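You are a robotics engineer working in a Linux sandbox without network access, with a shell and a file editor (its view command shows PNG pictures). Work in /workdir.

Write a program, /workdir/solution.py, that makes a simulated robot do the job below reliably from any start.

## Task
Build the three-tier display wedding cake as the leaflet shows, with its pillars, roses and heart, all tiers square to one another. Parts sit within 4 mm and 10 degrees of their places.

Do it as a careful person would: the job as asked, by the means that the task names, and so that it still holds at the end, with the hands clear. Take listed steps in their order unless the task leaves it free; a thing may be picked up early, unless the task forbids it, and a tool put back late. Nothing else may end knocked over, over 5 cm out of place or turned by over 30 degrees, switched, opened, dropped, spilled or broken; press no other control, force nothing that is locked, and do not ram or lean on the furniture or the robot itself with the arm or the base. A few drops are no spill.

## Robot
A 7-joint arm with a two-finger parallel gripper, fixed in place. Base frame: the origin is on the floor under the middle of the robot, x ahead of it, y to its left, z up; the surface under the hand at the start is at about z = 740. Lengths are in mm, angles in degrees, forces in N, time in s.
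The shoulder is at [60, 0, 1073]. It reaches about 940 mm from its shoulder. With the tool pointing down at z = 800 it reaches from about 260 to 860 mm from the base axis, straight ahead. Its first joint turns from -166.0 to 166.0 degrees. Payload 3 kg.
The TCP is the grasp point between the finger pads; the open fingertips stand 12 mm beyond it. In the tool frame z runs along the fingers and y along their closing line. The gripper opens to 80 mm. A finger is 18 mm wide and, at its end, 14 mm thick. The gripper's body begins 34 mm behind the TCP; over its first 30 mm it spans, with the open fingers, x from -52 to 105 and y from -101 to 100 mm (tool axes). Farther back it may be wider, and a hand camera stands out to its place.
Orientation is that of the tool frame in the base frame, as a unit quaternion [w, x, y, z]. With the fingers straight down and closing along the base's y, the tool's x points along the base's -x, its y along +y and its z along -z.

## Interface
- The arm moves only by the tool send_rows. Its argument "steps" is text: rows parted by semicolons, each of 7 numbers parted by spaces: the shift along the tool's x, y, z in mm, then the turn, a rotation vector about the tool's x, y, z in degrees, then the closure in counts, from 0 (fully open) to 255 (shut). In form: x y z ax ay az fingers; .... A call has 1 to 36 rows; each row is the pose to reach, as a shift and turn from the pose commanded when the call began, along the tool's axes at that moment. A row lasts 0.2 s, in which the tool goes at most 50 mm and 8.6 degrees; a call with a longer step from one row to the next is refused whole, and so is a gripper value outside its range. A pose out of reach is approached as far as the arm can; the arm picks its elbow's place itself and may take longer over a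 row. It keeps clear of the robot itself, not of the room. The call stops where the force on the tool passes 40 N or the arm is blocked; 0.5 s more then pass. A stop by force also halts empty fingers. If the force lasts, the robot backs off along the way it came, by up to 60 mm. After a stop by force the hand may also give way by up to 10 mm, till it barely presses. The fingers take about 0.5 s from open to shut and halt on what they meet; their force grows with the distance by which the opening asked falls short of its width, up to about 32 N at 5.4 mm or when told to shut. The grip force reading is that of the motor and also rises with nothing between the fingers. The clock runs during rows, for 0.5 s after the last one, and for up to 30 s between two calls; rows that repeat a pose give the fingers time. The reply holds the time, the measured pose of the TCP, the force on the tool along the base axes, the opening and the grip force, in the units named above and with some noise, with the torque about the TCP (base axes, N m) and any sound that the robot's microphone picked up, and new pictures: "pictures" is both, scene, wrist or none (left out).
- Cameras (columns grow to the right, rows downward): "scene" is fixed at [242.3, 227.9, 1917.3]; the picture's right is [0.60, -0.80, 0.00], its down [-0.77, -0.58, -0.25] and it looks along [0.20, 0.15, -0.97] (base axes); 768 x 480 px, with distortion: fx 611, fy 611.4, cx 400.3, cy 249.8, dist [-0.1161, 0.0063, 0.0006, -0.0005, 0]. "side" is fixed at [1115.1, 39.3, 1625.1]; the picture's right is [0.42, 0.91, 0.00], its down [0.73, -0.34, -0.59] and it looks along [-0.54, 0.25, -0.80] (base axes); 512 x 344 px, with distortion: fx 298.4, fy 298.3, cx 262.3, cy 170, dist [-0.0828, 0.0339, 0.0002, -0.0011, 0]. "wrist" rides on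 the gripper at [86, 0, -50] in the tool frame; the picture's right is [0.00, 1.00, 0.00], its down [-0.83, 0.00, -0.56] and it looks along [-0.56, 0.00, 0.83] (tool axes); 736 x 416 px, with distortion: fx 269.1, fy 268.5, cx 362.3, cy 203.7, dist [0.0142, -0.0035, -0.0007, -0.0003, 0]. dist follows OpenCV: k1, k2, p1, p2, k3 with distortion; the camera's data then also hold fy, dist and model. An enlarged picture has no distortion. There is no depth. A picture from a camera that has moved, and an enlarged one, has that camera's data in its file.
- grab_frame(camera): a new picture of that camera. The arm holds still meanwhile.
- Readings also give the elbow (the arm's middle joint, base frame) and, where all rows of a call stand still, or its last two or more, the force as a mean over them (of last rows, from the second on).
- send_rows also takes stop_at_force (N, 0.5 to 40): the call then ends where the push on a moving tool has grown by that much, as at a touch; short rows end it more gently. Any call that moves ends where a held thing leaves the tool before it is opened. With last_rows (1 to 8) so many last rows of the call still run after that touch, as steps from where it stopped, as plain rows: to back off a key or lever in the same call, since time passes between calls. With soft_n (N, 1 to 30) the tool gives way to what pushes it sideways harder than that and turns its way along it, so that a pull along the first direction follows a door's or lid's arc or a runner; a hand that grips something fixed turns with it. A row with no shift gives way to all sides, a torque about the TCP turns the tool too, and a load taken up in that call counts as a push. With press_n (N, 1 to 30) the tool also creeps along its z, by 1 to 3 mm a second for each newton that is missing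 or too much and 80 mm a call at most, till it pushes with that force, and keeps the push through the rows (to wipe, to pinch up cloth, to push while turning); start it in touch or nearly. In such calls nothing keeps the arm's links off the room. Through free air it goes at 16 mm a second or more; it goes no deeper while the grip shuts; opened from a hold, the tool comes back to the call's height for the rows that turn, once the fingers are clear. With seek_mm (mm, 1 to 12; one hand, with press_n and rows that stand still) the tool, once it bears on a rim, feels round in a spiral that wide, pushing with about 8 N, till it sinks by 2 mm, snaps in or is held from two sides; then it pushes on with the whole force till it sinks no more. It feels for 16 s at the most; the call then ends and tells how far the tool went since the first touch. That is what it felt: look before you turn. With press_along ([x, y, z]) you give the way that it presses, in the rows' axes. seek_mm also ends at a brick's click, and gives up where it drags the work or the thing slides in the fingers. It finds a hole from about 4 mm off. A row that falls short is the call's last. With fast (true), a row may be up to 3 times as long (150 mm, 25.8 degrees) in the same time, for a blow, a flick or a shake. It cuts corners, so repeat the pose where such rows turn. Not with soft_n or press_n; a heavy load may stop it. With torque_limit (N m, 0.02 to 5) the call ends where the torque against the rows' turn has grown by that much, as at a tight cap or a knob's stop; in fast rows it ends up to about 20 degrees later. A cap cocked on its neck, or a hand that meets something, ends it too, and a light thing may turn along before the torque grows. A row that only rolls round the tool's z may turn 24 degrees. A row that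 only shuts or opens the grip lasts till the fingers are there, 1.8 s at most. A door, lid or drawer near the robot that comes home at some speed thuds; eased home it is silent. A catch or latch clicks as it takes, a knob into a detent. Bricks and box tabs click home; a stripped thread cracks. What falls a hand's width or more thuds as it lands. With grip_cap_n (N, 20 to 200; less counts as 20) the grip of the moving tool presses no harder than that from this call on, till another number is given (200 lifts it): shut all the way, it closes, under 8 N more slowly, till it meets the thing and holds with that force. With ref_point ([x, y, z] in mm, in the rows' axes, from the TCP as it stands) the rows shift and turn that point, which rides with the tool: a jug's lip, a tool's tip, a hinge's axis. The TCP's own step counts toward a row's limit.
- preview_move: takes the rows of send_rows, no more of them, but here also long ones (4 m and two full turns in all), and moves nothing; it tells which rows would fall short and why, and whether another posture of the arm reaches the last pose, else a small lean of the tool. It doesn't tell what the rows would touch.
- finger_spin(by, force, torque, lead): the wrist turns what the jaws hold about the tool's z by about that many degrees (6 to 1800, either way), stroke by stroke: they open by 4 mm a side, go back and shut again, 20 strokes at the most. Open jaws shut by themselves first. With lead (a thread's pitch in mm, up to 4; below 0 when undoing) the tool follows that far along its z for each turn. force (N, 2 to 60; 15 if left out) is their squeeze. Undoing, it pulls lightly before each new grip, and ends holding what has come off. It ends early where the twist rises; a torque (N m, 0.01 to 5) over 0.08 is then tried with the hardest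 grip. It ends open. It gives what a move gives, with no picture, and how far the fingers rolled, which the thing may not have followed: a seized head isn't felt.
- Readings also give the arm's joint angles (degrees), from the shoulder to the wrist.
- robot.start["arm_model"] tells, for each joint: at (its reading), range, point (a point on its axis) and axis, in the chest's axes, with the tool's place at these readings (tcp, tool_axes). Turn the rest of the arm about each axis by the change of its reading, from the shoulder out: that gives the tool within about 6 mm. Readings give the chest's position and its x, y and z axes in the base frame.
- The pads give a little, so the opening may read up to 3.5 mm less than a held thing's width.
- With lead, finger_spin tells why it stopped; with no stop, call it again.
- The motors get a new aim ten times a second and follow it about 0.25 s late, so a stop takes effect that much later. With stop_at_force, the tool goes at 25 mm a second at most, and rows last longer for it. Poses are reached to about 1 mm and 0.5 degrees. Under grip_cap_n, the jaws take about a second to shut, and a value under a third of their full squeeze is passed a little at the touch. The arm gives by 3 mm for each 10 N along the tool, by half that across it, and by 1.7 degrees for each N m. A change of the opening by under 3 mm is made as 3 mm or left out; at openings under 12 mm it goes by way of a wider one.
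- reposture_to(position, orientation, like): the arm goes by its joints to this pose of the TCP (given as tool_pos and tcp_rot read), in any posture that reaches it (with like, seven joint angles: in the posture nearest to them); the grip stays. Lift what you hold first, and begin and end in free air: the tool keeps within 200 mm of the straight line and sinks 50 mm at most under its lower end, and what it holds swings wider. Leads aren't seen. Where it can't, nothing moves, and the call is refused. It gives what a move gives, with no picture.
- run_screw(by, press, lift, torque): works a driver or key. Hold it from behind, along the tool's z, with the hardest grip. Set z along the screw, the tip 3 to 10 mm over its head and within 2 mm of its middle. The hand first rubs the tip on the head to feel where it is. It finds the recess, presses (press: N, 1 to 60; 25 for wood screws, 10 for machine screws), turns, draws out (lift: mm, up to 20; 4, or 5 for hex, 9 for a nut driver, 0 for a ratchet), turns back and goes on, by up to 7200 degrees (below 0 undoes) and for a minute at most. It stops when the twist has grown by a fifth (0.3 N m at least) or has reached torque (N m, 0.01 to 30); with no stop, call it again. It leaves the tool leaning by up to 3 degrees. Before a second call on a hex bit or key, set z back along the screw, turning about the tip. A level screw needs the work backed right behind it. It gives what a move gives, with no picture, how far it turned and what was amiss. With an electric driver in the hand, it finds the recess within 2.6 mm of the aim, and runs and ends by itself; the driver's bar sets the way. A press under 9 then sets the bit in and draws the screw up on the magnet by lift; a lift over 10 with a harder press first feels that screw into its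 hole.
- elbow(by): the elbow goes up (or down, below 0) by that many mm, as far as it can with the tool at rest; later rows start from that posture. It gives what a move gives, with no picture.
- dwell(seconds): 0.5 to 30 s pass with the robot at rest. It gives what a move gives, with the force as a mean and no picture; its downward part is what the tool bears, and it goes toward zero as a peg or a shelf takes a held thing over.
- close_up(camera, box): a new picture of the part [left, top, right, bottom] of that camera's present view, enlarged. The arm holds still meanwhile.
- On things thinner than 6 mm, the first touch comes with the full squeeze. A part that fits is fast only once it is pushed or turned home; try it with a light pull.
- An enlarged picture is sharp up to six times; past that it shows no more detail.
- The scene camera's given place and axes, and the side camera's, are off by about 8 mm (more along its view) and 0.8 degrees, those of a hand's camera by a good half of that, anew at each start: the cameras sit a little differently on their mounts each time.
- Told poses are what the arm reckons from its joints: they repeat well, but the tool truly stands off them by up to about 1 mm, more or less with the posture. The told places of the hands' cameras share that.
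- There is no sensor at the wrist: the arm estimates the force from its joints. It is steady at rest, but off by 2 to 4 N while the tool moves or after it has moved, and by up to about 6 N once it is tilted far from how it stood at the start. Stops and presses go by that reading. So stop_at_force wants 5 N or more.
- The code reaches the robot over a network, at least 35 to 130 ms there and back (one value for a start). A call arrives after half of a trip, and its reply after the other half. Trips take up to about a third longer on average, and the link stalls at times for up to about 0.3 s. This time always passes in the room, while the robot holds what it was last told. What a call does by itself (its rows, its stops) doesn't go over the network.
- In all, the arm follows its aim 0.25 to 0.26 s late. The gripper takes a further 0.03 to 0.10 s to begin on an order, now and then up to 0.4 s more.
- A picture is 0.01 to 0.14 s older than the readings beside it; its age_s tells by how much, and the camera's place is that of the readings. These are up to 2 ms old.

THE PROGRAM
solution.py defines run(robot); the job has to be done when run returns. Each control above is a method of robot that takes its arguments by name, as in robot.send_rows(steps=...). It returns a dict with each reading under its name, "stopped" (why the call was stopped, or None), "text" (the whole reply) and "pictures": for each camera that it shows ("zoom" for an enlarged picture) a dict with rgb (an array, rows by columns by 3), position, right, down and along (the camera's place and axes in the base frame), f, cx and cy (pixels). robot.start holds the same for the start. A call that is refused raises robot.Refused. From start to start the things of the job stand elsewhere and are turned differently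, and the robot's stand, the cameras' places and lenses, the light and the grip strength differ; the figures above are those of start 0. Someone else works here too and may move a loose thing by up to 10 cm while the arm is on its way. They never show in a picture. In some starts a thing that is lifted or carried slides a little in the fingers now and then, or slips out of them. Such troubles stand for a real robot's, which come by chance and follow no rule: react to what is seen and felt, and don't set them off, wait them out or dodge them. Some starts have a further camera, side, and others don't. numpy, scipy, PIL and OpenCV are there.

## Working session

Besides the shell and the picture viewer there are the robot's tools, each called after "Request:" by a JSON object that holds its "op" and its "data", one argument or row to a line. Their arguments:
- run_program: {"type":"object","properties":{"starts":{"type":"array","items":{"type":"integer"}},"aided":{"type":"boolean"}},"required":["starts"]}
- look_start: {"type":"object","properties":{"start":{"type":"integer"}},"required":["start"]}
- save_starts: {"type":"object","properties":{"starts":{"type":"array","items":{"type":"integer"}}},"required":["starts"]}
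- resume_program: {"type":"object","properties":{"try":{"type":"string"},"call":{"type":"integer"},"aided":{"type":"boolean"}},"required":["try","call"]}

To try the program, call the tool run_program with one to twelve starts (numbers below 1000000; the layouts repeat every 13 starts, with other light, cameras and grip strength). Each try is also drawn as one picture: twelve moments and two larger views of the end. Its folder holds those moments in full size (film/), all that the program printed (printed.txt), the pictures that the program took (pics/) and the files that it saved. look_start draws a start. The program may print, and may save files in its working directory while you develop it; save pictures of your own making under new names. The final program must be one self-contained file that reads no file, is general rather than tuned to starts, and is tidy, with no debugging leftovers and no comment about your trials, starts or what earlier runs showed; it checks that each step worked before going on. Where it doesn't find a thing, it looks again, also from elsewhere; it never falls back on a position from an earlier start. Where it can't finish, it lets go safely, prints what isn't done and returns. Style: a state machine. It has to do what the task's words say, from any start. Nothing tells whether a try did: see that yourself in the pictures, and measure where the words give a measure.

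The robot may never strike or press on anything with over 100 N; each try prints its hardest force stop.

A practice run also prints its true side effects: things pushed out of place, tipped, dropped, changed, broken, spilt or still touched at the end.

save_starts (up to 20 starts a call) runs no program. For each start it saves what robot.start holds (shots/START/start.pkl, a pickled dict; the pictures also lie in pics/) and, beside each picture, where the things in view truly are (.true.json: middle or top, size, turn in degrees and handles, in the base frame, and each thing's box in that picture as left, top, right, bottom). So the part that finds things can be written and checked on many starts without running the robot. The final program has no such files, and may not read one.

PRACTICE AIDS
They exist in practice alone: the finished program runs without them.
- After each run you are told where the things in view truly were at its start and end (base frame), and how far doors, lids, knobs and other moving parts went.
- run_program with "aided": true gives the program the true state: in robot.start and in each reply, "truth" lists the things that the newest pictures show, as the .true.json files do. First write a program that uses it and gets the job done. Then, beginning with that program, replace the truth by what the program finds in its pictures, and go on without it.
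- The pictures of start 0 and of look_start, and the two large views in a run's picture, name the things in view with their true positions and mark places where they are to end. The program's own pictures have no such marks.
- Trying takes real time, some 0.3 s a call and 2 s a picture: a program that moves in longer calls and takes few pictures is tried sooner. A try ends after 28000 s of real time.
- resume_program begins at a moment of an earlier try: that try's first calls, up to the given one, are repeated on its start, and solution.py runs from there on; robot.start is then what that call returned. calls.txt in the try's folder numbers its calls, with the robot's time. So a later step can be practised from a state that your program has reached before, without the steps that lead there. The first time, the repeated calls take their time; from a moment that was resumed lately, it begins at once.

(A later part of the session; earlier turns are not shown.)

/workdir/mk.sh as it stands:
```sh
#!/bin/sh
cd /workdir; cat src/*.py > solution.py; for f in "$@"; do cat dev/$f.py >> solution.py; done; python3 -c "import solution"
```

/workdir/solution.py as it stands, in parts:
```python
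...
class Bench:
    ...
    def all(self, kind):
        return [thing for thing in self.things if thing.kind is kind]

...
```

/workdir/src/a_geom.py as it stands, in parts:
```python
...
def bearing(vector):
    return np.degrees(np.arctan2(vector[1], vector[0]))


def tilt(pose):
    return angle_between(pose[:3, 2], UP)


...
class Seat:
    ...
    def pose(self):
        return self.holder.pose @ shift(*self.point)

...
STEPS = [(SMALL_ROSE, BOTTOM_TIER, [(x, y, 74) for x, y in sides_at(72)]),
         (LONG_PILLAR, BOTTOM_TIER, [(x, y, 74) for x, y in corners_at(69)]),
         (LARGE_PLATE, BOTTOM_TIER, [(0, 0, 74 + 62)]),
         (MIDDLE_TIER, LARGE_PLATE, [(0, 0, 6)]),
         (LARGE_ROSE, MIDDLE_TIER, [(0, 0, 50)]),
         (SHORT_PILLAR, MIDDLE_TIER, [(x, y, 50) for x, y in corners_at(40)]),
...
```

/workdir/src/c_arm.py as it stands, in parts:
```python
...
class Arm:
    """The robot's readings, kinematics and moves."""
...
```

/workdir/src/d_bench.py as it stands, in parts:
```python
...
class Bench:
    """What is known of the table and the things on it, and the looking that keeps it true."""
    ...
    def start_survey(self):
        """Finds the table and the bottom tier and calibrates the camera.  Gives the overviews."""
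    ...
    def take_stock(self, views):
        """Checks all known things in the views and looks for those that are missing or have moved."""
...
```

```bash
cd /workdir && cat src/d_bench.py src/e_plan.py
```

```text
# ---------------------------------------------------------------------- the workbench

TABLE_HEIGHT = 740
LEVEL = (4, 4, 4, 0.3, 0.3, 3)      # freedoms of a thing that stands level
OVERVIEWS = [(-170, 0), (-100, 60), (-250, -60), (60, 0)]   # depth on the table, and the hand's yaw


def nearest_quarter(pose, reference):
    """Of the four poses that a square thing looks alike in, the one nearest to the reference."""
    return min((pose @ turn(z=yaw) for yaw in QUARTERS), key=lambda p: angle_between(p[:3, 0], reference[:3, 0]))


class Bench:
    """What is known of the table and the things on it, and the looking that keeps it true."""

    def __init__(self, robot, arm):
        self.robot, self.arm = robot, arm
        self.wide = View(robot.start["pictures"]["wrist"])
        self.mount = inverse(arm.pose) @ self.wide.told     # the camera in the tool frame
        self.mount_error, self.offset = np.eye(4), np.zeros(3)
        self.things, self.seats, self.table_tint = [], [], np.zeros(2)

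    def all(self, kind):
        return [thing for thing in self.things if thing.kind is kind]

    def one(self, kind):
        return self.all(kind)[0]

    def without(self, *things):
        return [thing for thing in self.things if thing not in things]

    def free_seats(self, kind):
        """The empty seats for a kind; those on the cake count once their holder is built in."""
        return [seat for seat in self.seats if seat.kind is kind and all(t.seat is not seat for t in self.things)
                and (seat.holder.seat or not seat.holder.kind.grips)]

    def move(self, thing, pose):
        """Notes a thing's new pose; what is seated on it goes along."""
        for other in self.things:
            if other.seat and other.seat.holder is thing:
                self.move(other, pose @ inverse(thing.pose) @ other.pose)
        thing.pose = pose

    def seat_of(self, thing):
        """The seat that the thing is home in, if any."""
        for seat in [thing.seat] * bool(thing.seat) + self.free_seats(thing.kind):
            miss = inverse(seat.pose) @ thing.pose
            rough = any(colour in ROUGHNESS for colour in thing.kind.colours)
            askew = seat.on_cake and thing.kind.square and abs((bearing(miss[:3, 0]) + 45) % 90 - 45) > 5
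            if length(miss[:3, 3]) < (3.3 if rough else 2.6) and tilt(miss) < (10 if rough else 5) and not askew:
                return seat
        return None

    def surface(self, cell, things):
        """A grid over the table, laid on top of the things."""
        grid = level_grid(self.one(TABLE).pose, TABLE_SIZE, cell)
        for thing in things:
            for solid in thing.kind.body if thing.kind not in (TABLE, WALLS) else []:
                corners = transform(thing.pose, solid.corners)
                mask = np.zeros(grid.shape[:2], np.uint8)
                cells = (transform(inverse(self.one(TABLE).pose), corners)[:, :2] + np.array(TABLE_SIZE) / 2) / cell
                cv2.fillConvexPoly(mask, cv2.convexHull(np.int32(np.round(cells))), 1)
                grid[..., 2] = np.maximum(grid[..., 2], mask * corners[:, 2].max())
        return grid

    # ---- taking pictures

    def corrected(self, view):
        view.pose = shift(*-self.offset) @ view.told @ self.mount_error
        return view

    def picture(self, points=None):
        """A picture from the hand, enlarged on the points if any are given."""
        hand = Thing(fingers(round(self.arm.opening)), self.arm.pose)
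        if points is not None:
            pixels = self.wide.project(points, self.arm.pose @ self.mount @ self.mount_error)
            size = self.wide.size
            half = np.clip((np.ptp(pixels, axis=0) / size).max(), 1 / 6, 1) * size / 2
            middle = np.clip((pixels.min(0) + pixels.max(0)) / 2, half, size - half)
            if half[0] < 0.45 * size[0]:
                frame = [int(round(value)) for value in (*(middle - half), *(middle + half))]
                return self.corrected(View(self.robot.close_up(camera="wrist", box=frame)["pictures"]["zoom"], hand))
        return self.corrected(View(self.robot.grab_frame(camera="wrist")["pictures"]["wrist"], hand))

    def close_up(self, thing, spare=10):
        """A picture enlarged on the thing and that many mm round it."""
        return self.picture((thing.corners[::5, None] + lattice(spare, spare)).reshape(-1, 3))

    def look_round(self, thing, count=3):
        """Close pictures of a thing from several sides."""
        views = []
        for yaw, slant in ((0, 30), (-60, 0), (60, 0))[:count]:
            self.face(thing.middle, 170 + thing.kind.radius / 2, yaw, slant, [thing], views)
            views.append(self.close_up(thing, 25))
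        return views

    def travel(self, goal, load=None):
        """Goes to the goal; load is the thing in the hand, with its pose in the tool frame."""
        skin = hand_skin(self.arm.opening)
        if load is not None:
            skin = np.vstack([skin, transform(load.pose, load.kind.skin)])
        self.arm.travel(goal, self.things, skin)

    def face(self, target, distance, yaw=0, slant=25, ignore=(), taken=()):
        """Points the camera at the target, as near to the yaw (from straight out) and the slant
        as reach, room and a clear sight allow, and from another side than the views taken."""
        options = []
        probes = target + np.vstack([np.eye(3), -np.eye(3)[:2]]) * 10
        for option_yaw in range(-90, 181, 30):
            for option_slant in (-15, 0, 15, 30):
                pose = turn(z=bearing(target) + option_yaw) @ DOWNWARD @ turn(y=option_slant)
                camera = pose @ self.mount
                for extra in (0, 70):
                    eye = target - camera[:3, 2] * (distance + extra)
                    alike = sum(angle_between(eye - target, view.eye - target) < 22 for view in taken)
                    options.append((abs(option_yaw - yaw) / 45 + abs(option_slant - slant) / 15 + extra / 50 + 4 * alike,
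                                    placed(pose, eye - camera[:3, 3]), eye))
        gaps = clearances([option[1] for option in options], hand_skin(80), self.things, 30)
        options = sorted((option for option, gap in zip(options, gaps) if gap > 25), key=lambda option: option[0])
        others, best = self.without(*ignore), (np.inf, None)
        for cost, pose, eye in options:
            if cost >= best[0]:
                break
            joints = self.arm.posture(pose)
            if joints is not None and self.arm.link_clearances([joints], self.things)[0] > 25:
                cost += 8 * hidden_from(eye, probes, others).mean()
                best = min(best, (cost, pose), key=lambda option: option[0])
        if best[1] is None:
            raise Trouble("no place to look from")
        self.travel(best[1])

    # ---- the first survey

    def find_table(self):
        for camera in ("scene", "side", "scene"):
            if camera in self.robot.start["pictures"]:
                view = View(self.robot.grab_frame(camera=camera)["pictures"][camera])
                area = shift(*self.arm.pose[:2, 3], TABLE_HEIGHT)
                pose, _ = find_level(TABLE, [view], area, (2400, 2400), 8, np.arange(0, 180, 1.5))
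                pose, share = fit(Thing(TABLE, pose), [view], [], (20, 20, 1, 0.05, 0.05, 2), (25, 15, 8))
                if share > 0.5:
                    pose = pose if pose[:3, 1] @ pose[:3, 3] > 0 else pose @ turn(z=180)
                    self.things = [Thing(TABLE, pose), Thing(WALLS, pose)]
                    return
        raise Trouble("the table was not found")

    def take_overviews(self, depth, yaw):
        views = []
        spots = [transform(self.one(TABLE).pose, (x, depth, 0)) for x in (-340, 0, 340)]
        for spot in sorted(spots, key=lambda spot: length(spot - min(spots[::2], key=lambda end: length(
                end - self.arm.pose[:3, 3])))):
            self.face(spot, 430, yaw, 20, self.things)
            views.append(self.picture())
        return views

    def calibrate(self, cake):
        """Finds how the camera truly sits on the hand, from the bottom tier seen from many sides."""
        views, poses = [], []
        marks = np.array([(x, y, 74.0) for x, y in corners_at(69) + sides_at(72)])
        for yaw, slant, distance in ((0, 30, 230), (-75, 15, 230), (0, -15, 260), (75, 15, 210), (150, 0, 240)):
            self.face(transform(cake.pose, (0, 0, 74)), distance, yaw, slant, [cake])
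            self.arm.follow([self.arm.pose] * 2)
            views.append(self.picture(transform(cake.pose, marks * (1.6, 1.6, 1))))
            poses.append(self.arm.pose)
        system = np.vstack([np.hstack([pose[:3, :3], np.eye(3)]) for pose in poses])
        solution = np.linalg.lstsq(system, np.concatenate([view.told[:3, 3] - pose[:3, 3]
                                                           for view, pose in zip(views, poses)]), rcond=None)[0]
        self.mount, self.offset = placed(self.mount, solution[:3]), solution[3:]
        for rough in (True, False, False):
            seen = []
            for view in map(self.corrected, views):
                pose = find_level(cake.kind, [view], cake.pose, (300, 300), 1.5, np.arange(-6, 7, 1.5))[0] \
                    if rough else cake.pose
                pose, share = fit(Thing(cake.kind, pose), [view], [], (6, 6, 10, 2, 2, 2),
                                  (6, 4, 2, 1) if rough else (1.5, 0.8))
                if share > 0.4:
                    seen.append((view, view.project(transform(pose, marks))))
            if len(seen) < 3:
                raise Trouble("the bottom tier was not seen well enough")

            def unpack(values):
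                return (shift(*values[:3]) @ turn(z=values[3]) @ placed(cake.pose, 0),
                        shift(*values[4:7]) @ turn(*values[7:]))

            def misses(values):
                pose, error = unpack(values)
                points = transform(pose, marks)
                return np.concatenate([((view.project(points, shift(*-self.offset) @ view.told @ error) - pixels)
                                        / view.pixels_per_mm(points)[:, None]).ravel() for view, pixels in seen])

            result = least_squares(misses, np.r_[cake.pose[:3, 3], np.zeros(7)], loss="soft_l1", f_scale=0.3)
            cake.pose, self.mount_error = unpack(result.x)
        if np.median(abs(result.fun)) > 0.8:
            raise Trouble("the camera could not be calibrated")
        self.things[:2] = [Thing(thing.kind, placed(thing.pose, np.r_[thing.pose[:2, 3], cake.pose[2, 3]]))
                           for thing in self.things[:2]]

    def start_survey(self):
        """Finds the table and the bottom tier and calibrates the camera.  Gives the overviews."""
        self.find_table()
        for depth, yaw in OVERVIEWS:
            views = self.take_overviews(depth, yaw)
            pose, score = find_level(BOTTOM_TIER, views, self.one(TABLE).pose, TABLE_SIZE, 3, np.arange(-45, 45, 3))
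            if score > 0.3:
                break
        else:
            raise Trouble("the bottom tier was not found")
        self.things.append(Thing(BOTTOM_TIER, pose))
        self.calibrate(self.things[-1])
        views = [self.corrected(view) for view in views] + self.take_overviews(*OVERVIEWS[1])
        pose, _ = fit(self.one(TABLE), views, [], (15, 15, 0.01, 0.001, 0.001, 2), (20, 12, 6))
        self.one(TABLE).pose = self.one(WALLS).pose = pose
        grid = level_grid(pose, np.array(TABLE_SIZE) - 60, 10)
        self.table_tint = np.median(np.vstack([image[counts] for image, counts in
                                               (view.flatten(grid) for view in views)]), 0)[1:]
        return views

    # ---- finding things

    def confirm(self, thing, views, spread=None, reaches=(3, 1.5, 0.8)):
        """Fits a thing near its pose.  True if it is there, False if not, None if it doesn't show."""
        if spread is None:
            spread = (2, 2, 1, 1, 1, 3) if thing.seat else (2, 2, 2, 5, 5, 5) if thing.kind.colours else LEVEL
        others = self.without(thing)
        pose, share = fit(thing, views, others, spread, reaches)
        if np.isnan(share):
            return None
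        if share < 0.42:
            return False
        if thing.kind.colours and thing.kind.colours != ("white",):
            if match(thing.kind, views, others, self.table_tint, [pose], np.zeros((1, 3)))[0, 0] < 0.2:
                return False
        self.move(thing, pose)
        return True

    def find_large(self, kind, views):
        """Looks for a thing that stands level on the table, the mat or the bottom tier."""
        table, known = self.one(TABLE).pose, self.all(kind)
        turns = np.arange(-60, 60, 2) if kind is LEAFLET else np.arange(-45, 45, 3)
        for heights in ((8, 0), (74, 32)) if kind.grips else ((0,),):
            pose, score = max((find_level(kind, views, table @ shift(z=height), (1200, 720), 2.5, turns)
                               for height in heights), key=lambda found: found[1])
            pose, share = fit(Thing(kind, pose), views, self.without(*known), LEVEL, (6, 3, 1.5))
            if score > 0.2 and share > 0.42:
                if known:
                    self.move(known[0], nearest_quarter(pose, known[0].pose) if kind.square else pose)
                else:
                    self.things.append(Thing(kind, pose))
                return True
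        return False

    def read_rack(self, views):
        """Finds which way round the rack stands, from the pillars in it, and notes its seats."""
        rack = self.one(RACK)

        def support(pose):
            return np.nansum([fit(Thing(kind, pose @ shift(*point)), views, [rack], LEVEL, (3, 1.5))[1]
                              for kind, point in RACK_HOLES if kind.colours == ("white",)])

        rack.pose = max((rack.pose @ turn(z=yaw) for yaw in QUARTERS), key=support)
        self.seats += [Seat(kind, rack, point) for kind, point in RACK_HOLES]

    def find_seated(self, kind, views):
        for seat in self.free_seats(kind):
            for yaw in range(0, 180, 20) if kind.square else [0]:
                thing = Thing(kind, seat.pose @ turn(z=yaw), seat)
                if self.confirm(thing, views, (2, 2, 1, 1, 1, 8)) and self.seat_of(thing) is seat:
                    self.things.append(thing)
                    break

    def spots(self, kind, views):
        """Points where a small part's colours show and no known thing accounts for them, best first."""
        cell, best, heights = 4, 0, 0
        ground = self.surface(cell, [thing for thing in self.things if not thing.kind.colours])
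        for height in (10, 25, 42):
            grid, total, count = ground + np.float32(UP * height), 0, 0.4
            for view in views:
                image, counts = view.flatten(grid, self.things)
                like = np.max([likeness(image[..., 1:] - self.table_tint, colour) for colour in kind.colours], 0)
                total = total + cv2.GaussianBlur(np.float32(counts & (like > 0.2)), (0, 0), 1.7)
                count = count + cv2.GaussianBlur(np.float32(counts), (0, 0), 1.7)
            heights = np.where(total / count > best, height, heights)
            best = np.maximum(best, total / count)
        for thing in self.things:
            if thing.kind is LEAFLET or thing.kind.square and not thing.kind.colours and (
                    kind.colours == ("white",) and thing.kind not in (RACK, MAT)):
                best[thing.distance(ground.reshape(-1, 3)).reshape(best.shape) < 6] = 0
        if kind is HEART:
            board = abs(ground[..., 2] - self.one(BOTTOM_TIER).pose[2, 3] - 10) < 1
            best[cv2.dilate(np.uint8(board), np.ones((5, 5))) > 0] *= 0.4
        peaks = np.argwhere((best >= cv2.dilate(best, np.ones((11, 11)))) & (best > 0.22))
        return [ground[row, column] + UP * heights[row, column]
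                for row, column in sorted(peaks, key=lambda peak: -best[tuple(peak)])]

    def inspect(self, kind, spot):
        """Looks closely at a spot for a small part, and notes the part if it is there."""
        thing = Thing(kind, shift(*spot - kind.middle))
        views = self.look_round(thing)
        thing.pose, quality = find_loose(kind, views, self.things, self.table_tint, spot)
        if quality < (0.75 if kind.colours == ("white",) else 1.1):
            return None
        if any(length(other.middle - thing.middle) < 15 for other in self.things if other.kind.colours):
            return None
        thing.seat = self.seat_of(thing)
        self.things.append(thing)
        return thing

    def take_stock(self, views):
        """Checks all known things in the views and looks for those that are missing or have moved."""
        for kind in (BOTTOM_TIER, LEAFLET, RACK, MAT, LARGE_PLATE, MIDDLE_TIER, SMALL_PLATE, TOP_TIER):
            known = self.all(kind)
            if known and (known[0].seat or self.confirm(known[0], views) is not False):
                continue
            if not self.find_large(kind, views) and kind.grips:
                self.things = self.without(*known)
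        if self.all(RACK) and not any(not seat.on_cake for seat in self.seats):
            self.read_rack(views)
        for kind, holder, points in STEPS:
            for thing in self.all(holder):
                if not any(seat.kind is kind and seat.holder is thing for seat in self.seats):
                    self.seats = [seat for seat in self.seats if seat.kind is not kind or not seat.on_cake]
                    self.seats += [Seat(kind, thing, point) for point in points]
        small = [(kind, len(points)) for kind, _, points in STEPS if kind.colours]
        self.things = self.without(*[thing for thing in self.things if thing.kind.colours
                                     and not (thing.seat and thing.seat.on_cake)
                                     and self.confirm(thing, views) is False])
        for kind, count in small:
            if len(self.all(kind)) < count:
                self.find_seated(kind, views)
        for kind, count in small:
            for spot in self.spots(kind, views)[:count + 3] if len(self.all(kind)) < count else []:
                if len(self.all(kind)) < count and all(thing.distance(spot[None])[0] > 5 for thing in self.all(kind)):
                    self.inspect(kind, spot)


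# ---------------------------------------------------------------------------- planning

SPARE_OPENING = 11      # how much wider than the part the fingers come and go
HOVER = 55              # height over the grasp for the last look


@dataclass
class Choice:
    """A pose of the tool with what it costs; for setting down, also the part's pose and its seat."""
    cost: float
    tool: np.ndarray
    grip: Grip = None
    part: np.ndarray = None
    seat: Seat = None


def level_roll(pose):
    """The pose of a round part, rolled about its axis till its y is level."""
    return pose @ turn(z=-np.degrees(np.arctan2(-pose[2, 1], pose[2, 0])) if tilt(pose) % 180 > 0.01 else 0)


class Planner:
    """Chooses how to take a part and where to put it.  A part that can't go straight to the cake
    goes by way of a hole in the rack, or is laid down where it can be taken better."""

    def __init__(self, bench, thing):
        self.bench, self.arm, self.kind = bench, bench.arm, thing.kind
        self.others = bench.without(thing)
        self.seats = bench.free_seats(thing.kind) + [thing.seat] * bool(thing.seat)
        self.placings, self.outlooks = {}, {}

    def rank(self, choices, grip, own=()):
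        """Those choices that leave the hand room, by their cost with that of crowding and leaning."""
        choices = [choice for choice in choices if lean_of(choice.tool) < 55]
        if not choices:
            return []
        tools = np.array([choice.tool for choice in choices])
        tips = clearances(tools, fingers(round(grip.width + SPARE_OPENING)).skin, self.others, 4)
        palm = np.zeros(len(choices))
        if (tips > 1.2).any():
            palm[tips > 1.2] = clearances(tools[tips > 1.2], PALM.skin, [*self.others, *own], 14)
        ranked = []
        for choice, tip_gap, palm_gap in zip(choices, tips, palm):
            if palm_gap > 1.5:
                twist = angle_between(-choice.tool[:2, 0], choice.tool[:2, 3])
                choice.cost += (4 / tip_gap - 1) + (14 / palm_gap - 1) * 0.7 + lean_of(choice.tool) / 45 + twist / 250
                ranked.append(choice)
        return sorted(ranked, key=lambda choice: choice.cost)

    def reachable(self, tool):
        postures = [self.arm.posture(shift(z=height) @ tool) for height in (0, HOVER)]
        return all(joints is not None for joints in postures) and \
            self.arm.link_clearances(postures, self.others).min() > 10

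    def picks(self, pose):
        """The ways to grasp the part where it is, best first."""
        pose, ranked = pose if self.kind.square else level_roll(pose), []
        for grip in self.kind.grips:
            choices = []
            for roll in grip.rolls:
                straight = pose @ shift(*grip.point) @ turn(z=roll) @ DOWNWARD
                for slant in np.arange(-180, 180, 7.5) if abs(straight[2, 1]) < 0.3 else []:
                    tool = straight @ turn(y=slant)
                    for rise in (0, 3, 6, 9, 11) if abs(slant) <= grip.most_slant and tool[2, 2] < -0.6 else []:
                        if rise <= grip.most_rise and abs(rise * tool[2, 0]) < 8.1 and abs(rise * tool[2, 2]) < 9.1:
                            choices.append(Choice(rise / 7 + 4 * abs(tool[2, 1]), shift(z=rise) @ tool, grip, pose))
            ranked += self.rank(choices, grip, [Thing(self.kind, pose)])
        return sorted(ranked, key=lambda choice: choice.cost)

    def seatings(self, hold, grip, rack):
        """The ways to put the part, held so, into a seat."""
        choices = []
        slant = np.degrees(np.arctan2(-hold[0, 2], -hold[2, 2]))
        for seat in self.seats:
            if seat.on_cake or rack:
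                for yaw in QUARTERS if self.kind.square else range(0, 360, 15):
                    part = seat.pose @ turn(z=yaw)
                    if self.kind is HEART and abs(part[:3, 1] @ self.bench.one(TABLE).pose[:3, 1]) < 0.7:
                        continue
                    cost = abs(slant - grip.best_slant) / 30 + (0 if seat.on_cake else 5)
                    choices.append(Choice(cost, part @ inverse(hold), grip, part, seat))
        return self.rank(choices, grip)

    @cached_property
    def free_spots(self):
        """Level places with room for the part, the handiest first."""
        grid = self.bench.surface(10, self.others)
        disc_kernel = cv2.getStructuringElement(cv2.MORPH_ELLIPSE, (2 * int(self.kind.radius / 10 + 2.5) + 1,) * 2)
        heights = np.pad(grid[..., 2], 1)
        level = cv2.morphologyEx(heights, cv2.MORPH_GRADIENT, disc_kernel)[1:-1, 1:-1] < 1.5
        room = cv2.distanceTransform(np.pad(np.uint8(level), 1), cv2.DIST_L2, 3)[1:-1, 1:-1]
        points, room = grid[level], room[level]
        raised = np.minimum(points[:, 2] - self.bench.one(TABLE).pose[2, 3], 80)
        order = np.argsort(abs(length(points[:, :2]) - 580) - 2 * raised * bool(self.kind.rest_tilt)
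                           - 15 * np.minimum(room, 5))
        spots = []
        for point in points[order]:
            if len(spots) < 8 and all(length(point - spot) > 35 for spot in spots):
                spots.append(point)
        return spots

    def resting(self, spot, yaw, lean=0.0):
        """The part's pose on a level spot, leaning that much from how it comes to rest."""
        roll = 90 if self.kind is HEART else 0
        pose = turn(z=yaw) @ turn(y=self.kind.rest_tilt + lean) @ turn(z=roll) @ shift(*-self.kind.middle)
        return shift(*spot - UP * transform(pose, self.kind.corners)[:, 2].min()) @ pose

    def layings(self, hold, grip):
        """The ways to lay the part, held so, on a free spot; each with where it comes to rest."""
        choices = []
        for index, spot in enumerate(self.free_spots):
            for yaw in range(0, 360, 30):
                for lean in (0, 10, -10, 20) if self.kind.rest_tilt else (0,):
                    for roll in (0, 180) if self.kind.rest_tilt else (0,):
                        part = self.resting(spot, yaw, lean) @ turn(z=roll)
                        choice = Choice(7 + abs(lean) / 8 + index / 8, part @ inverse(hold), grip, part)
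                        choice.rest = (index, yaw)
                        choices.append(choice)
        return self.rank(choices, grip)

    def placing(self, hold, grip, bound=np.inf, rack=True, lay=True, cake=True):
        """The best way to put down the part, held so, at a cost under the bound; or None."""
        if not self.kind.square:
            hold = hold @ turn(z=np.degrees(np.arctan2(-hold[1, 0], hold[1, 1])))
        key = (grip, rack, *np.round(hold[:3].ravel() * np.tile([30, 30, 30, 1], 3)))
        if key not in self.placings:
            self.placings[key] = next((choice for choice in self.seatings(hold, grip, rack)
                                       if (cake or not choice.seat.on_cake) and self.reachable(choice.tool)), None)
        best = self.placings[key]
        bound = min(bound, best.cost) if best else bound
        for choice in self.layings(hold, grip) if lay and bound > 7 else []:
            if choice.cost >= bound:
                break
            if self.reachable(choice.tool):
                if cake and choice.rest not in self.outlooks:
                    plan = self.plan(self.resting(self.free_spots[choice.rest[0]], choice.rest[1]), lay=False)
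                    self.outlooks[choice.rest] = plan[0] if plan else np.inf
                choice.cost += self.outlooks[choice.rest] / 2 if cake else 0
                if choice.cost < bound:
                    best, bound = choice, choice.cost
        return best if best and best.cost <= bound else None

    def plan(self, pose, lay=True):
        """The cost, the grasp and the placing for the part at this pose; or None."""
        best, upright = None, tilt(pose) < 20
        for pick in self.picks(pose):
            bound = (best[0] if best else np.inf) - pick.cost
            if bound <= 0:
                break
            if self.reachable(pick.tool):
                hold = inverse(pick.tool) @ pick.part
                placing = self.placing(hold, pick.grip, bound, not upright, lay and not upright)
                if placing:
                    best = pick.cost + placing.cost, pick, placing
        return best
```

```bash
cd /workdir && cat lib.py world.py dev/log.py dev/s1.py summ.py; ls runs runs/009_start14 shots/0; cat shots/0/pics/*wrist*.true.json | head -80
```

```text
import glob,pickle,sys,time
exec(''.join(open(f).read() for f in sorted(glob.glob('/workdir/src/*.py'))))
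np.set_printoptions(precision=2,suppress=True,linewidth=170)
CAL=pickle.load(open('/workdir/cal.pkl','rb'))
def oldviews(run,s):
    L=pickle.load(open(f'/workdir/runs/{run}/log.pkl','rb')); out=[]
    for e in L:
        if e.get('cam')=='wrist':
            T=shift(*e['p']); T[:3,:3]=e['R']
            v=View(e['P'],Thing(fingers(round(e['w'])),T)); v.pose=v.told@shift(*CAL[s][4:7])@turn(*CAL[s][7:10]); v.tag=e['tag']; v.e=e; out.append(v)
    return out,L
def draw(v,things,others=(),sc=1,allsol=False,col=(0,255,255)):
    im=cv2.resize(v.rgb,None,fx=sc,fy=sc,interpolation=cv2.INTER_CUBIC) if sc!=1 else v.rgb.copy()
    for t in things:
        if allsol:
            for s in t.kind.solids:
                for r in s.rings:
                    W=transform(t.pose,r)
                    if ((W-v.eye)@v.pose[:3,2]>5).all(): cv2.polylines(im,[np.int32((v.project(W)+.5)*sc*16-8)],True,col,1,cv2.LINE_AA,4)
        else:
            P=v.outline(t,[o for o in others if o is not t])[:,:3]
            for p in v.project(transform(t.pose,P)): cv2.circle(im,tuple(np.int32((p+.5)*sc*16-8)),14,col,-1,cv2.LINE_AA,4)
    return im
def crop(v,im,X,half,out=360,sc=1):
    c=(v.project(np.array(X,float))+.5)*sc-.5; h=half*v.pixels_per_mm(np.array(X,float))*sc; k=out/2/h
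    return cv2.warpAffine(im,np.array([[k,0,out/2-k*c[0]],[0,k,out/2-k*c[1]]]),(out,out),flags=cv2.INTER_AREA if k<1 else cv2.INTER_LINEAR)
def sheet(ims,cols=2,f='/workdir/v/m.png'):
    H=max(i.shape[0] for i in ims);W=max(i.shape[1] for i in ims); o=np.zeros((H*-(-len(ims)//cols),W*cols,3),np.uint8)
    for k,i in enumerate(ims): o[k//cols*H:k//cols*H+i.shape[0],k%cols*W:k%cols*W+i.shape[1]]=i
    cv2.imwrite(f,o[...,::-1])
def pp(T): return '%s yaw %.2f tilt %.2f'%(T[:3,3],bearing(T[:3,0]),tilt(T))
import json,os
KINDS={k.name:k for k in list(globals().values()) if isinstance(k,Kind)}
def runviews(run,sel=None):
    d=glob.glob(f'/workdir/runs/{run}*')[0] if not os.path.isdir(f'/workdir/runs/{run}') else f'/workdir/runs/{run}'
    LOG=pickle.load(open(d+'/log.pkl','rb'))
    fs=[f for f in sorted(glob.glob(d+'/pics/*.json'),key=lambda f:int(os.path.basename(f).split('_')[0])) if not os.path.basename(f).startswith('000') and 'true' not in f and 'side' not in f and 'scene' not in f]
    js=[(f,json.load(open(f))) for f in fs]; out=[]; k=0
    for i,e in enumerate(LOG['views']):
        while k<len(js) and not (abs(np.array(js[k][1]['position'])-e['told'][:3,3]).max()<.06 and abs(js[k][1]['f']-e['f'])<.06): k+=1
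        if k==len(js): break
        f,j=js[k]; k+=1
        if sel is not None and not (sel(e) if callable(sel) else i in sel): continue
        j['rgb']=cv2.imread(f[:-4]+'png')[...,::-1].copy()
        v=View(j,Thing(fingers(round(e['opening'])),e['tool'])); v.tag=e['tag']; v.e=e; v.index=i
        v.things=[Thing(KINDS[n],T) for n,T in e['things']]
        if 'cal' in LOG: v.pose=shift(*-LOG['cal'][0])@v.told@LOG['cal'][2]
        out.append(v)
    return out,LOG
from lib import *
import re
class FakeRobot:
    def __init__(s,n): s.start=pickle.load(open(f'/workdir/shots/{n}/start.pkl','rb'))
    def grab_frame(s,camera): return s.start
def truth(n):
    T={}
    for f in glob.glob(f'/workdir/shots/{n}/pics/*.true.json'):
        j=json.load(open(f)); j=j if isinstance(j,list) else j.get('things',j)
        for t in j: T[(t['name'],tuple(t['centre']))]=t
    return list(T.values())


import pickle as _pk, time as _tm
np.set_printoptions(precision=2,suppress=True,linewidth=200)
LOG=dict(views=[],events=[])
def pp(T): return '%s yaw %.1f tilt %.1f'%(T[:3,3],bearing(T[:3,0]),tilt(T))
_pic=Bench.picture
def _picture(self,points=None):
    v=_pic(self,points); v.index=len(LOG['views'])
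    LOG['views'].append(dict(told=v.told,pose=v.pose,f=v.focal[0],tool=self.arm.pose,opening=self.arm.opening,tag=LOG.get('tag'),things=[(t.kind.name,t.pose.copy()) for t in self.things]))
    return v
Bench.picture=_picture
def _save(): _pk.dump(LOG,open('log.pkl','wb'))
def run(robot):
    try:
        arm=Arm(robot); b=Bench(robot,arm)
        b.find_table(); LOG['tag']='over'; print('table',pp(b.things[0].pose))
        V=b.take_overviews(); print(arm.joints)
        T,q=find_level(BOTTOM_TIER,V,b.things[0].pose,TABLE_SIZE,3,np.arange(-45,45,3)); print('cake',pp(T),q)
        cake=Thing(BOTTOM_TIER,T); b.things.append(cake)
        LOG['tag']='cal'; Z,res=b.calibrate(cake)
        print('cal',pp(cake.pose),res.x[4:],np.median(abs(res.fun)),len(res.fun),b.offset,b.mount[:3,3])
        LOG['cal']=(b.offset,b.mount,b.mount_error,cake.pose)
        LOG['tag']='over2'; V2=b.take_overviews(-100,60)
        V=[b.corrected(v) for v in V]+V2
        area=placed(b.things[0].pose,np.r_[b.things[0].pose[:2,3],cake.pose[2,3]])
        for k in (RACK,MAT,LARGE_PLATE,SMALL_PLATE,MIDDLE_TIER,TOP_TIER):
            T,q=find_level(k,V,area@shift(z=0 if k in (RACK,MAT) else 8),TABLE_SIZE,2.5,np.arange(-45,45,3)); print(k.name,pp(T),round(q,2))
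            t=Thing(k,T); b.things.append(t)
        T,q=find_level(LEAFLET,V,area,TABLE_SIZE,4,np.arange(-45,45,2)); print('leaflet',pp(T),q); b.things.append(Thing(LEAFLET,T))
        for k in (LARGE_PLATE,SMALL_PLATE,MIDDLE_TIER,TOP_TIER):
            t=b.one(k); LOG['tag']=k.name; Z=[]
            for yaw,sl in ((0,15),(-60,-15),(60,-15)):
                b.face(t.middle,170+k.radius*.5,yaw,sl,[t],Z); Z.append(b.picture(t.middle+(transform(t.pose,k.corners)-t.middle)*1.3))
        print(robot.dwell(seconds=.5)['time'],_tm.process_time())
    finally: _save()
import json,glob,pickle
from PIL import Image
import numpy as np
for s in range(13):
    st=pickle.load(open(f'shots/{s}/start.pkl','rb'))
    print('== start',s,st['tool_pos'],st['tcp_rot'],st['chest position'],list(st['pictures']),st['joint angles'])
    for c,p in st['pictures'].items(): print('   ',c,p['rgb'].shape,p['position'],p['along'],p['f'])
    seen={}
    for f in glob.glob(f'shots/{s}/pics/*.true.json'):
        for t in json.load(open(f))['things']:
            seen[(t['name'],tuple(t['centre']))]=t
    for k,t in sorted(seen.items()):
        print('  ',t['name'],t['centre'],t['size'],t['yaw'],t['tilt'],t['foot_top_z'])
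runs:
002_start0
003_start0
004_start0
004_start1
004_start11
004_start12
004_start4
004_start6
004_start7
005_start0
006_start0
007_start0
008_start3
009_start13
009_start14
009_start15
009_start17
009_start19
009_start20
009_start24
009_start25

runs/009_start14:
calls.txt
film
film.png
log.pkl
pics
printed.txt
solution.py

shots/0:
pics
start.pkl
{"time_s": 0.0, "things": [{"name": "bottom tier", "centre": [491.0, 400.0, 777.0], "size": [240.0, 240.0, 74.0], "yaw": -45.0, "tilt": 0, "foot_top_z": [740.0, 814.0], "box": [349, 4, 595, 251]}, {"name": "small sugar rose", "centre": [51.0, 635.0, 761.0], "size": [33.0, 33.0, 42.0], "yaw": 63.0, "tilt": 180, "foot_top_z": [740.0, 782.0]}, {"name": "long pillar", "centre": [251.0, 714.0, 795.0], "size": [21.0, 21.0, 96.0], "yaw": -43.0, "tilt": 0, "foot_top_z": [747.0, 843.0]}, {"name": "short pillar", "centre": [207.0, 668.0, 790.0], "size": [19.0, 19.0, 77.0], "yaw": -43.0, "tilt": 0, "foot_top_z": [752.0, 829.0]}, {"name": "small sugar rose", "centre": [345.0, 456.0, 756.0], "size": [33.0, 33.0, 42.0], "yaw": -134.0, "tilt": 90, "foot_top_z": [736.0, 776.0], "box": [529, 8, 575, 51]}, {"name": "long pillar", "centre": [297.0, 670.0, 795.0], "size": [21.0, 21.0, 96.0], "yaw": -43.0, "tilt": 0, "foot_top_z": [747.0, 843.0]}, {"name": "short pillar", "centre": [253.0, 624.0, 790.0], "size": [19.0, 19.0, 77.0], "yaw": -43.0, "tilt": 0, "foot_top_z": [752.0, 829.0]}, {"name": "small sugar rose", "centre": [212.0, 487.0, 773.0], "size": [33.0, 33.0, 42.0], "yaw": -43.0, "tilt": 0, "foot_top_z": [752.0, 794.0]}, {"name": "long pillar", "centre": [344.0, 626.0, 795.0], "size": [21.0, 21.0, 96.0], "yaw": -43.0, "tilt": 0, "foot_top_z": [747.0, 843.0], "box": [717, 11, 743, 36]}, {"name": "short pillar", "centre": [300.0, 580.0, 790.0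], "size": [19.0, 19.0, 77.0], "yaw": -43.0, "tilt": 0, "foot_top_z": [752.0, 829.0]}, {"name": "small sugar rose", "centre": [348.0, 347.0, 754.0], "size": [33.0, 33.0, 42.0], "yaw": 46.0, "tilt": 76, "foot_top_z": [727.0, 782.0], "box": [431, 4, 472, 45]}, {"name": "long pillar", "centre": [390.0, 582.0, 795.0], "size": [21.0, 21.0, 96.0], "yaw": -43.0, "tilt": 0, "foot_top_z": [747.0, 843.0], "box": [648, 63, 734, 98]}, {"name": "short pillar", "centre": [346.0, 536.0, 790.0], "size": [19.0, 19.0, 77.0], "yaw": -43.0, "tilt": 0, "foot_top_z": [752.0, 829.0], "box": [630, 16, 700, 42]}, {"name": "large separator plate", "centre": [829.0, 172.0, 763.0], "size": [160.0, 160.0, 31.0], "yaw": -35.0, "tilt": 0, "foot_top_z": [748.0, 779.0], "box": [274, 266, 377, 332]}, {"name": "middle tier", "centre": [595.0, 135.0, 773.0], "size": [120.0, 120.0, 50.0], "yaw": -35.0, "tilt": 0, "foot_top_z": [748.0, 798.0], "box": [232, 168, 341, 268]}, {"name": "large sugar rose", "centre": [200.0, 586.0, 779.0], "size": [46.0, 46.0, 46.0], "yaw": -43.0, "tilt": 0, "foot_top_z": [756.0, 802.0]}]}
```

View /workdir/start0/pics/000_scene.png

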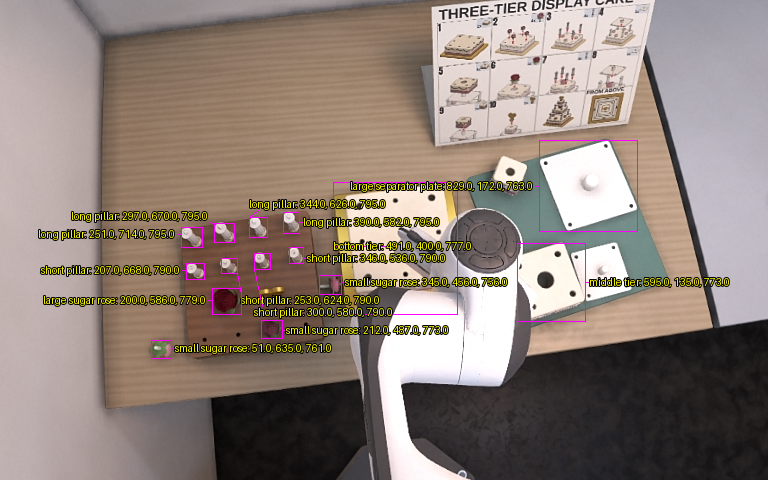

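```bash
cd /workdir && cat > dev/log.py <<'EOF'


import pickle as _pk, time as _tm
np.set_printoptions(precision=2,suppress=True,linewidth=200)
LOG=dict(views=[],events=[])
def pp(T): return '%s yaw %.1f tilt %.1f'%(T[:3,3],bearing(T[:3,0]),tilt(T))
_dbg=open('debug.txt','w') if __name__!='solution' or True else None
def dbg(*a): print('[%d v%d cpu%.0f]'%(LOG.get('calls',0),len(LOG['views']),_tm.process_time()),*a,file=_dbg,flush=True)
def _dump(b): return [(t.kind.name,t.pose.copy(),(t.seat.holder.kind.name,t.seat.point) if t.seat else None) for t in b.things]
_pic=Bench.picture
def _picture(self,points=None):
    v=_pic(self,points); v.index=len(LOG['views']); LOG['bench']=None
    LOG['views'].append(dict(told=v.told,pose=v.pose,f=v.focal[0],tool=self.arm.pose,opening=self.arm.opening,tag=LOG.get('tag'),things=[(t.kind.name,t.pose.copy()) for t in self.things],joints=self.arm.joints))
    LOG['cal']=(self.offset,self.mount,self.mount_error); LOG['tint']=self.table_tint
    return v
Bench.picture=_picture
def _save(): _pk.dump(LOG,open('log.pkl','wb'))
def _short(x):
    if isinstance(x,Thing): return '<%s %s>'%(x.kind.name,pp(x.pose))
    if isinstance(x,Kind): return x.name
    if isinstance(x,View): return 'v%s'%getattr(x,'index','?')
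    if isinstance(x,np.ndarray): return pp(x) if x.shape==(4,4) else str(x) if x.size<10 else 'arr'
    if isinstance(x,(list,tuple)): return '['+', '.join(_short(y) for y in x[:7])+']' if not (len(x)>2 and isinstance(x[0],Thing)) else '..'
    if isinstance(x,float): return '%.2f'%x
    if isinstance(x,(Bench,Arm)): return ''
    if isinstance(x,Seat): return 'seat(%s,%s)'%(x.holder.kind.name,x.point)
    return str(x)[:80]
def _trace(owner,name):
    f=owner[name] if isinstance(owner,dict) else getattr(owner,name)
    def g(*a,**k):
        s=', '.join(_short(x) for x in a)
        try: r=f(*a,**k)
        except Trouble as e: dbg(name,s,'TROUBLE',e); raise
        dbg(name,s,'->',_short(r)); return r
    if isinstance(owner,dict): owner[name]=g
    else: setattr(owner,name,g)
class _Counted:
    def __init__(s,r): s._r=r; s.start=r.start; s.Refused=r.Refused
    def __getattr__(s,n):
        f=getattr(s._r,n)
        def g(**k):
            LOG['calls']=LOG.get('calls',0)+1; r=f(**k)
            if r.get('stopped'): dbg('STOP',n,r['stopped'],r.get('tool_pos'),r.get('ft_force'))
            return r
        return g
EOF
cat > dev/s2.py <<'EOF'
for n in ('find_large','inspect','spots','confirm'): _trace(Bench,n)
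for n in ('find_loose','find_level'): _trace(globals(),n)
def run(robot):
    robot=_Counted(robot)
    try:
        arm=Arm(robot); b=Bench(robot,arm); LOG['tag']='survey'
        V=b.start_survey(); LOG['tag']='stock'
        b.take_stock(V)
        for t in b.things: dbg(_short(t),_short(t.seat))
        LOG['things']=_dump(b); LOG['start']={k:v for k,v in robot.start.items() if k!='pictures'}
        print({k.name:len(b.all(k))-len(p) for k,_,p in STEPS if len(b.all(k))!=len(p)},_tm.process_time())
    finally: _save()
EOF
./mk.sh log s2; rm -f debug.txt
```

```text
(no output)
```

Request:
{"op": "run_program", "data": {
  "starts": [0,4]
}}

```text
start 0: the program ran to its end; ended at 285 s after 129 calls; force stops 0; side effects: none; picture: runs/010_start0/film.png
truly, at the start (base frame, mm): bottom tier middle [491.0, 400.0, 777.0], turned -45.0 degrees; small sugar rose middle [51.0, 635.0, 761.0], turned 63.0 degrees; long pillar middle [251.0, 714.0, 795.0], turned -43.0 degrees; short pillar middle [207.0, 668.0, 790.0], turned -43.0 degrees; small sugar rose middle [345.0, 456.0, 756.0], turned -134.0 degrees; long pillar middle [297.0, 670.0, 795.0], turned -43.0 degrees; short pillar middle [253.0, 624.0, 790.0], turned -43.0 degrees; small sugar rose middle [212.0, 487.0, 773.0], turned -43.0 degrees; long pillar middle [344.0, 626.0, 795.0], turned -43.0 degrees; short pillar middle [300.0, 580.0, 790.0], turned -43.0 degrees; small sugar rose middle [348.0, 347.0, 754.0], turned 46.0 degrees; long pillar middle [390.0, 582.0, 795.0], turned -43.0 degrees; short pillar middle [346.0, 536.0, 790.0], turned -43.0 degrees; large separator plate middle [829.0, 172.0, 763.0], turned -35.0 degrees; middle tier middle [595.0, 135.0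, 773.0], turned -35.0 degrees; large sugar rose middle [200.0, 586.0, 779.0], turned -43.0 degrees
truly, at the end (base frame, mm): bottom tier middle [491.0, 400.0, 777.0], turned -45.0 degrees; small sugar rose middle [51.0, 635.0, 761.0], turned 63.0 degrees; long pillar middle [251.0, 714.0, 795.0], turned -43.0 degrees; short pillar middle [207.0, 668.0, 790.0], turned -43.0 degrees; small sugar rose middle [345.0, 456.0, 756.0], turned -134.0 degrees; long pillar middle [297.0, 670.0, 795.0], turned -43.0 degrees; short pillar middle [253.0, 624.0, 790.0], turned -43.0 degrees; small sugar rose middle [212.0, 487.0, 773.0], turned -43.0 degrees; long pillar middle [344.0, 626.0, 795.0], turned -43.0 degrees; short pillar middle [300.0, 580.0, 790.0], turned -43.0 degrees; small sugar rose middle [348.0, 347.0, 754.0], turned 46.0 degrees; long pillar middle [390.0, 582.0, 795.0], turned -43.0 degrees; short pillar middle [346.0, 536.0, 790.0], turned -43.0 degrees; large separator plate middle [829.0, 172.0, 763.0], turned -35.0 degrees; middle tier middle [595.0, 135.0, 773.0], turned -35.0 degrees; large sugar rose middle [200.0, 586.0, 779.0], turned -43.0 degrees
{} 61.60631023

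start 4: the program ran to its end; ended at 203 s after 93 calls; force stops 0; side effects: none; picture: runs/010_start4/film.png
truly, at the start (base frame, mm): bottom tier middle [563.0, 482.0, 777.0], turned -45.0 degrees; small sugar rose middle [143.0, 589.0, 761.0], turned -89.0 degrees; long pillar middle [339.0, 793.0, 795.0], turned -45.0 degrees; short pillar middle [294.0, 748.0, 790.0], turned -45.0 degrees; small sugar rose middle [249.0, 612.0, 773.0], turned -45.0 degrees; long pillar middle [385.0, 748.0, 795.0], turned -45.0 degrees; short pillar middle [339.0, 703.0, 790.0], turned -45.0 degrees; small sugar rose middle [294.0, 567.0, 773.0], turned -45.0 degrees; long pillar middle [430.0, 703.0, 795.0], turned -45.0 degrees; short pillar middle [385.0, 658.0, 790.0], turned -45.0 degrees; small sugar rose middle [382.0, 435.0, 761.0], turned 150.0 degrees; long pillar middle [475.0, 658.0, 795.0], turned -45.0 degrees; short pillar middle [430.0, 612.0, 790.0], turned -45.0 degrees; large separator plate middle [896.0, 197.0, 763.0], turned -60.0 degrees; middle tier middle [631.0, 215.0, 773.0], turned -2.0 degrees; large sugar rose middle [285.0, 667.0, 779.0], turned -45.0 degrees
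truly, at the end (base frame, mm): bottom tier middle [563.0, 482.0, 777.0], turned -45.0 degrees; small sugar rose middle [143.0, 589.0, 761.0], turned -89.0 degrees; long pillar middle [339.0, 793.0, 795.0], turned -45.0 degrees; short pillar middle [294.0, 748.0, 790.0], turned -45.0 degrees; small sugar rose middle [249.0, 612.0, 773.0], turned -45.0 degrees; long pillar middle [385.0, 748.0, 795.0], turned -45.0 degrees; short pillar middle [339.0, 703.0, 790.0], turned -45.0 degrees; small sugar rose middle [294.0, 567.0, 773.0], turned -45.0 degrees; long pillar middle [430.0, 703.0, 795.0], turned -45.0 degrees; short pillar middle [385.0, 658.0, 790.0], turned -45.0 degrees; small sugar rose middle [382.0, 435.0, 761.0], turned 150.0 degrees; long pillar middle [475.0, 658.0, 795.0], turned -45.0 degrees; short pillar middle [430.0, 612.0, 790.0], turned -45.0 degrees; large separator plate middle [896.0, 197.0, 763.0], turned -60.0 degrees; middle tier middle [631.0, 215.0, 773.0], turned -2.0 degrees; large sugar rose middle [285.0, 667.0, 779.0], turned -45.0 degrees
{} 53.814544688
```

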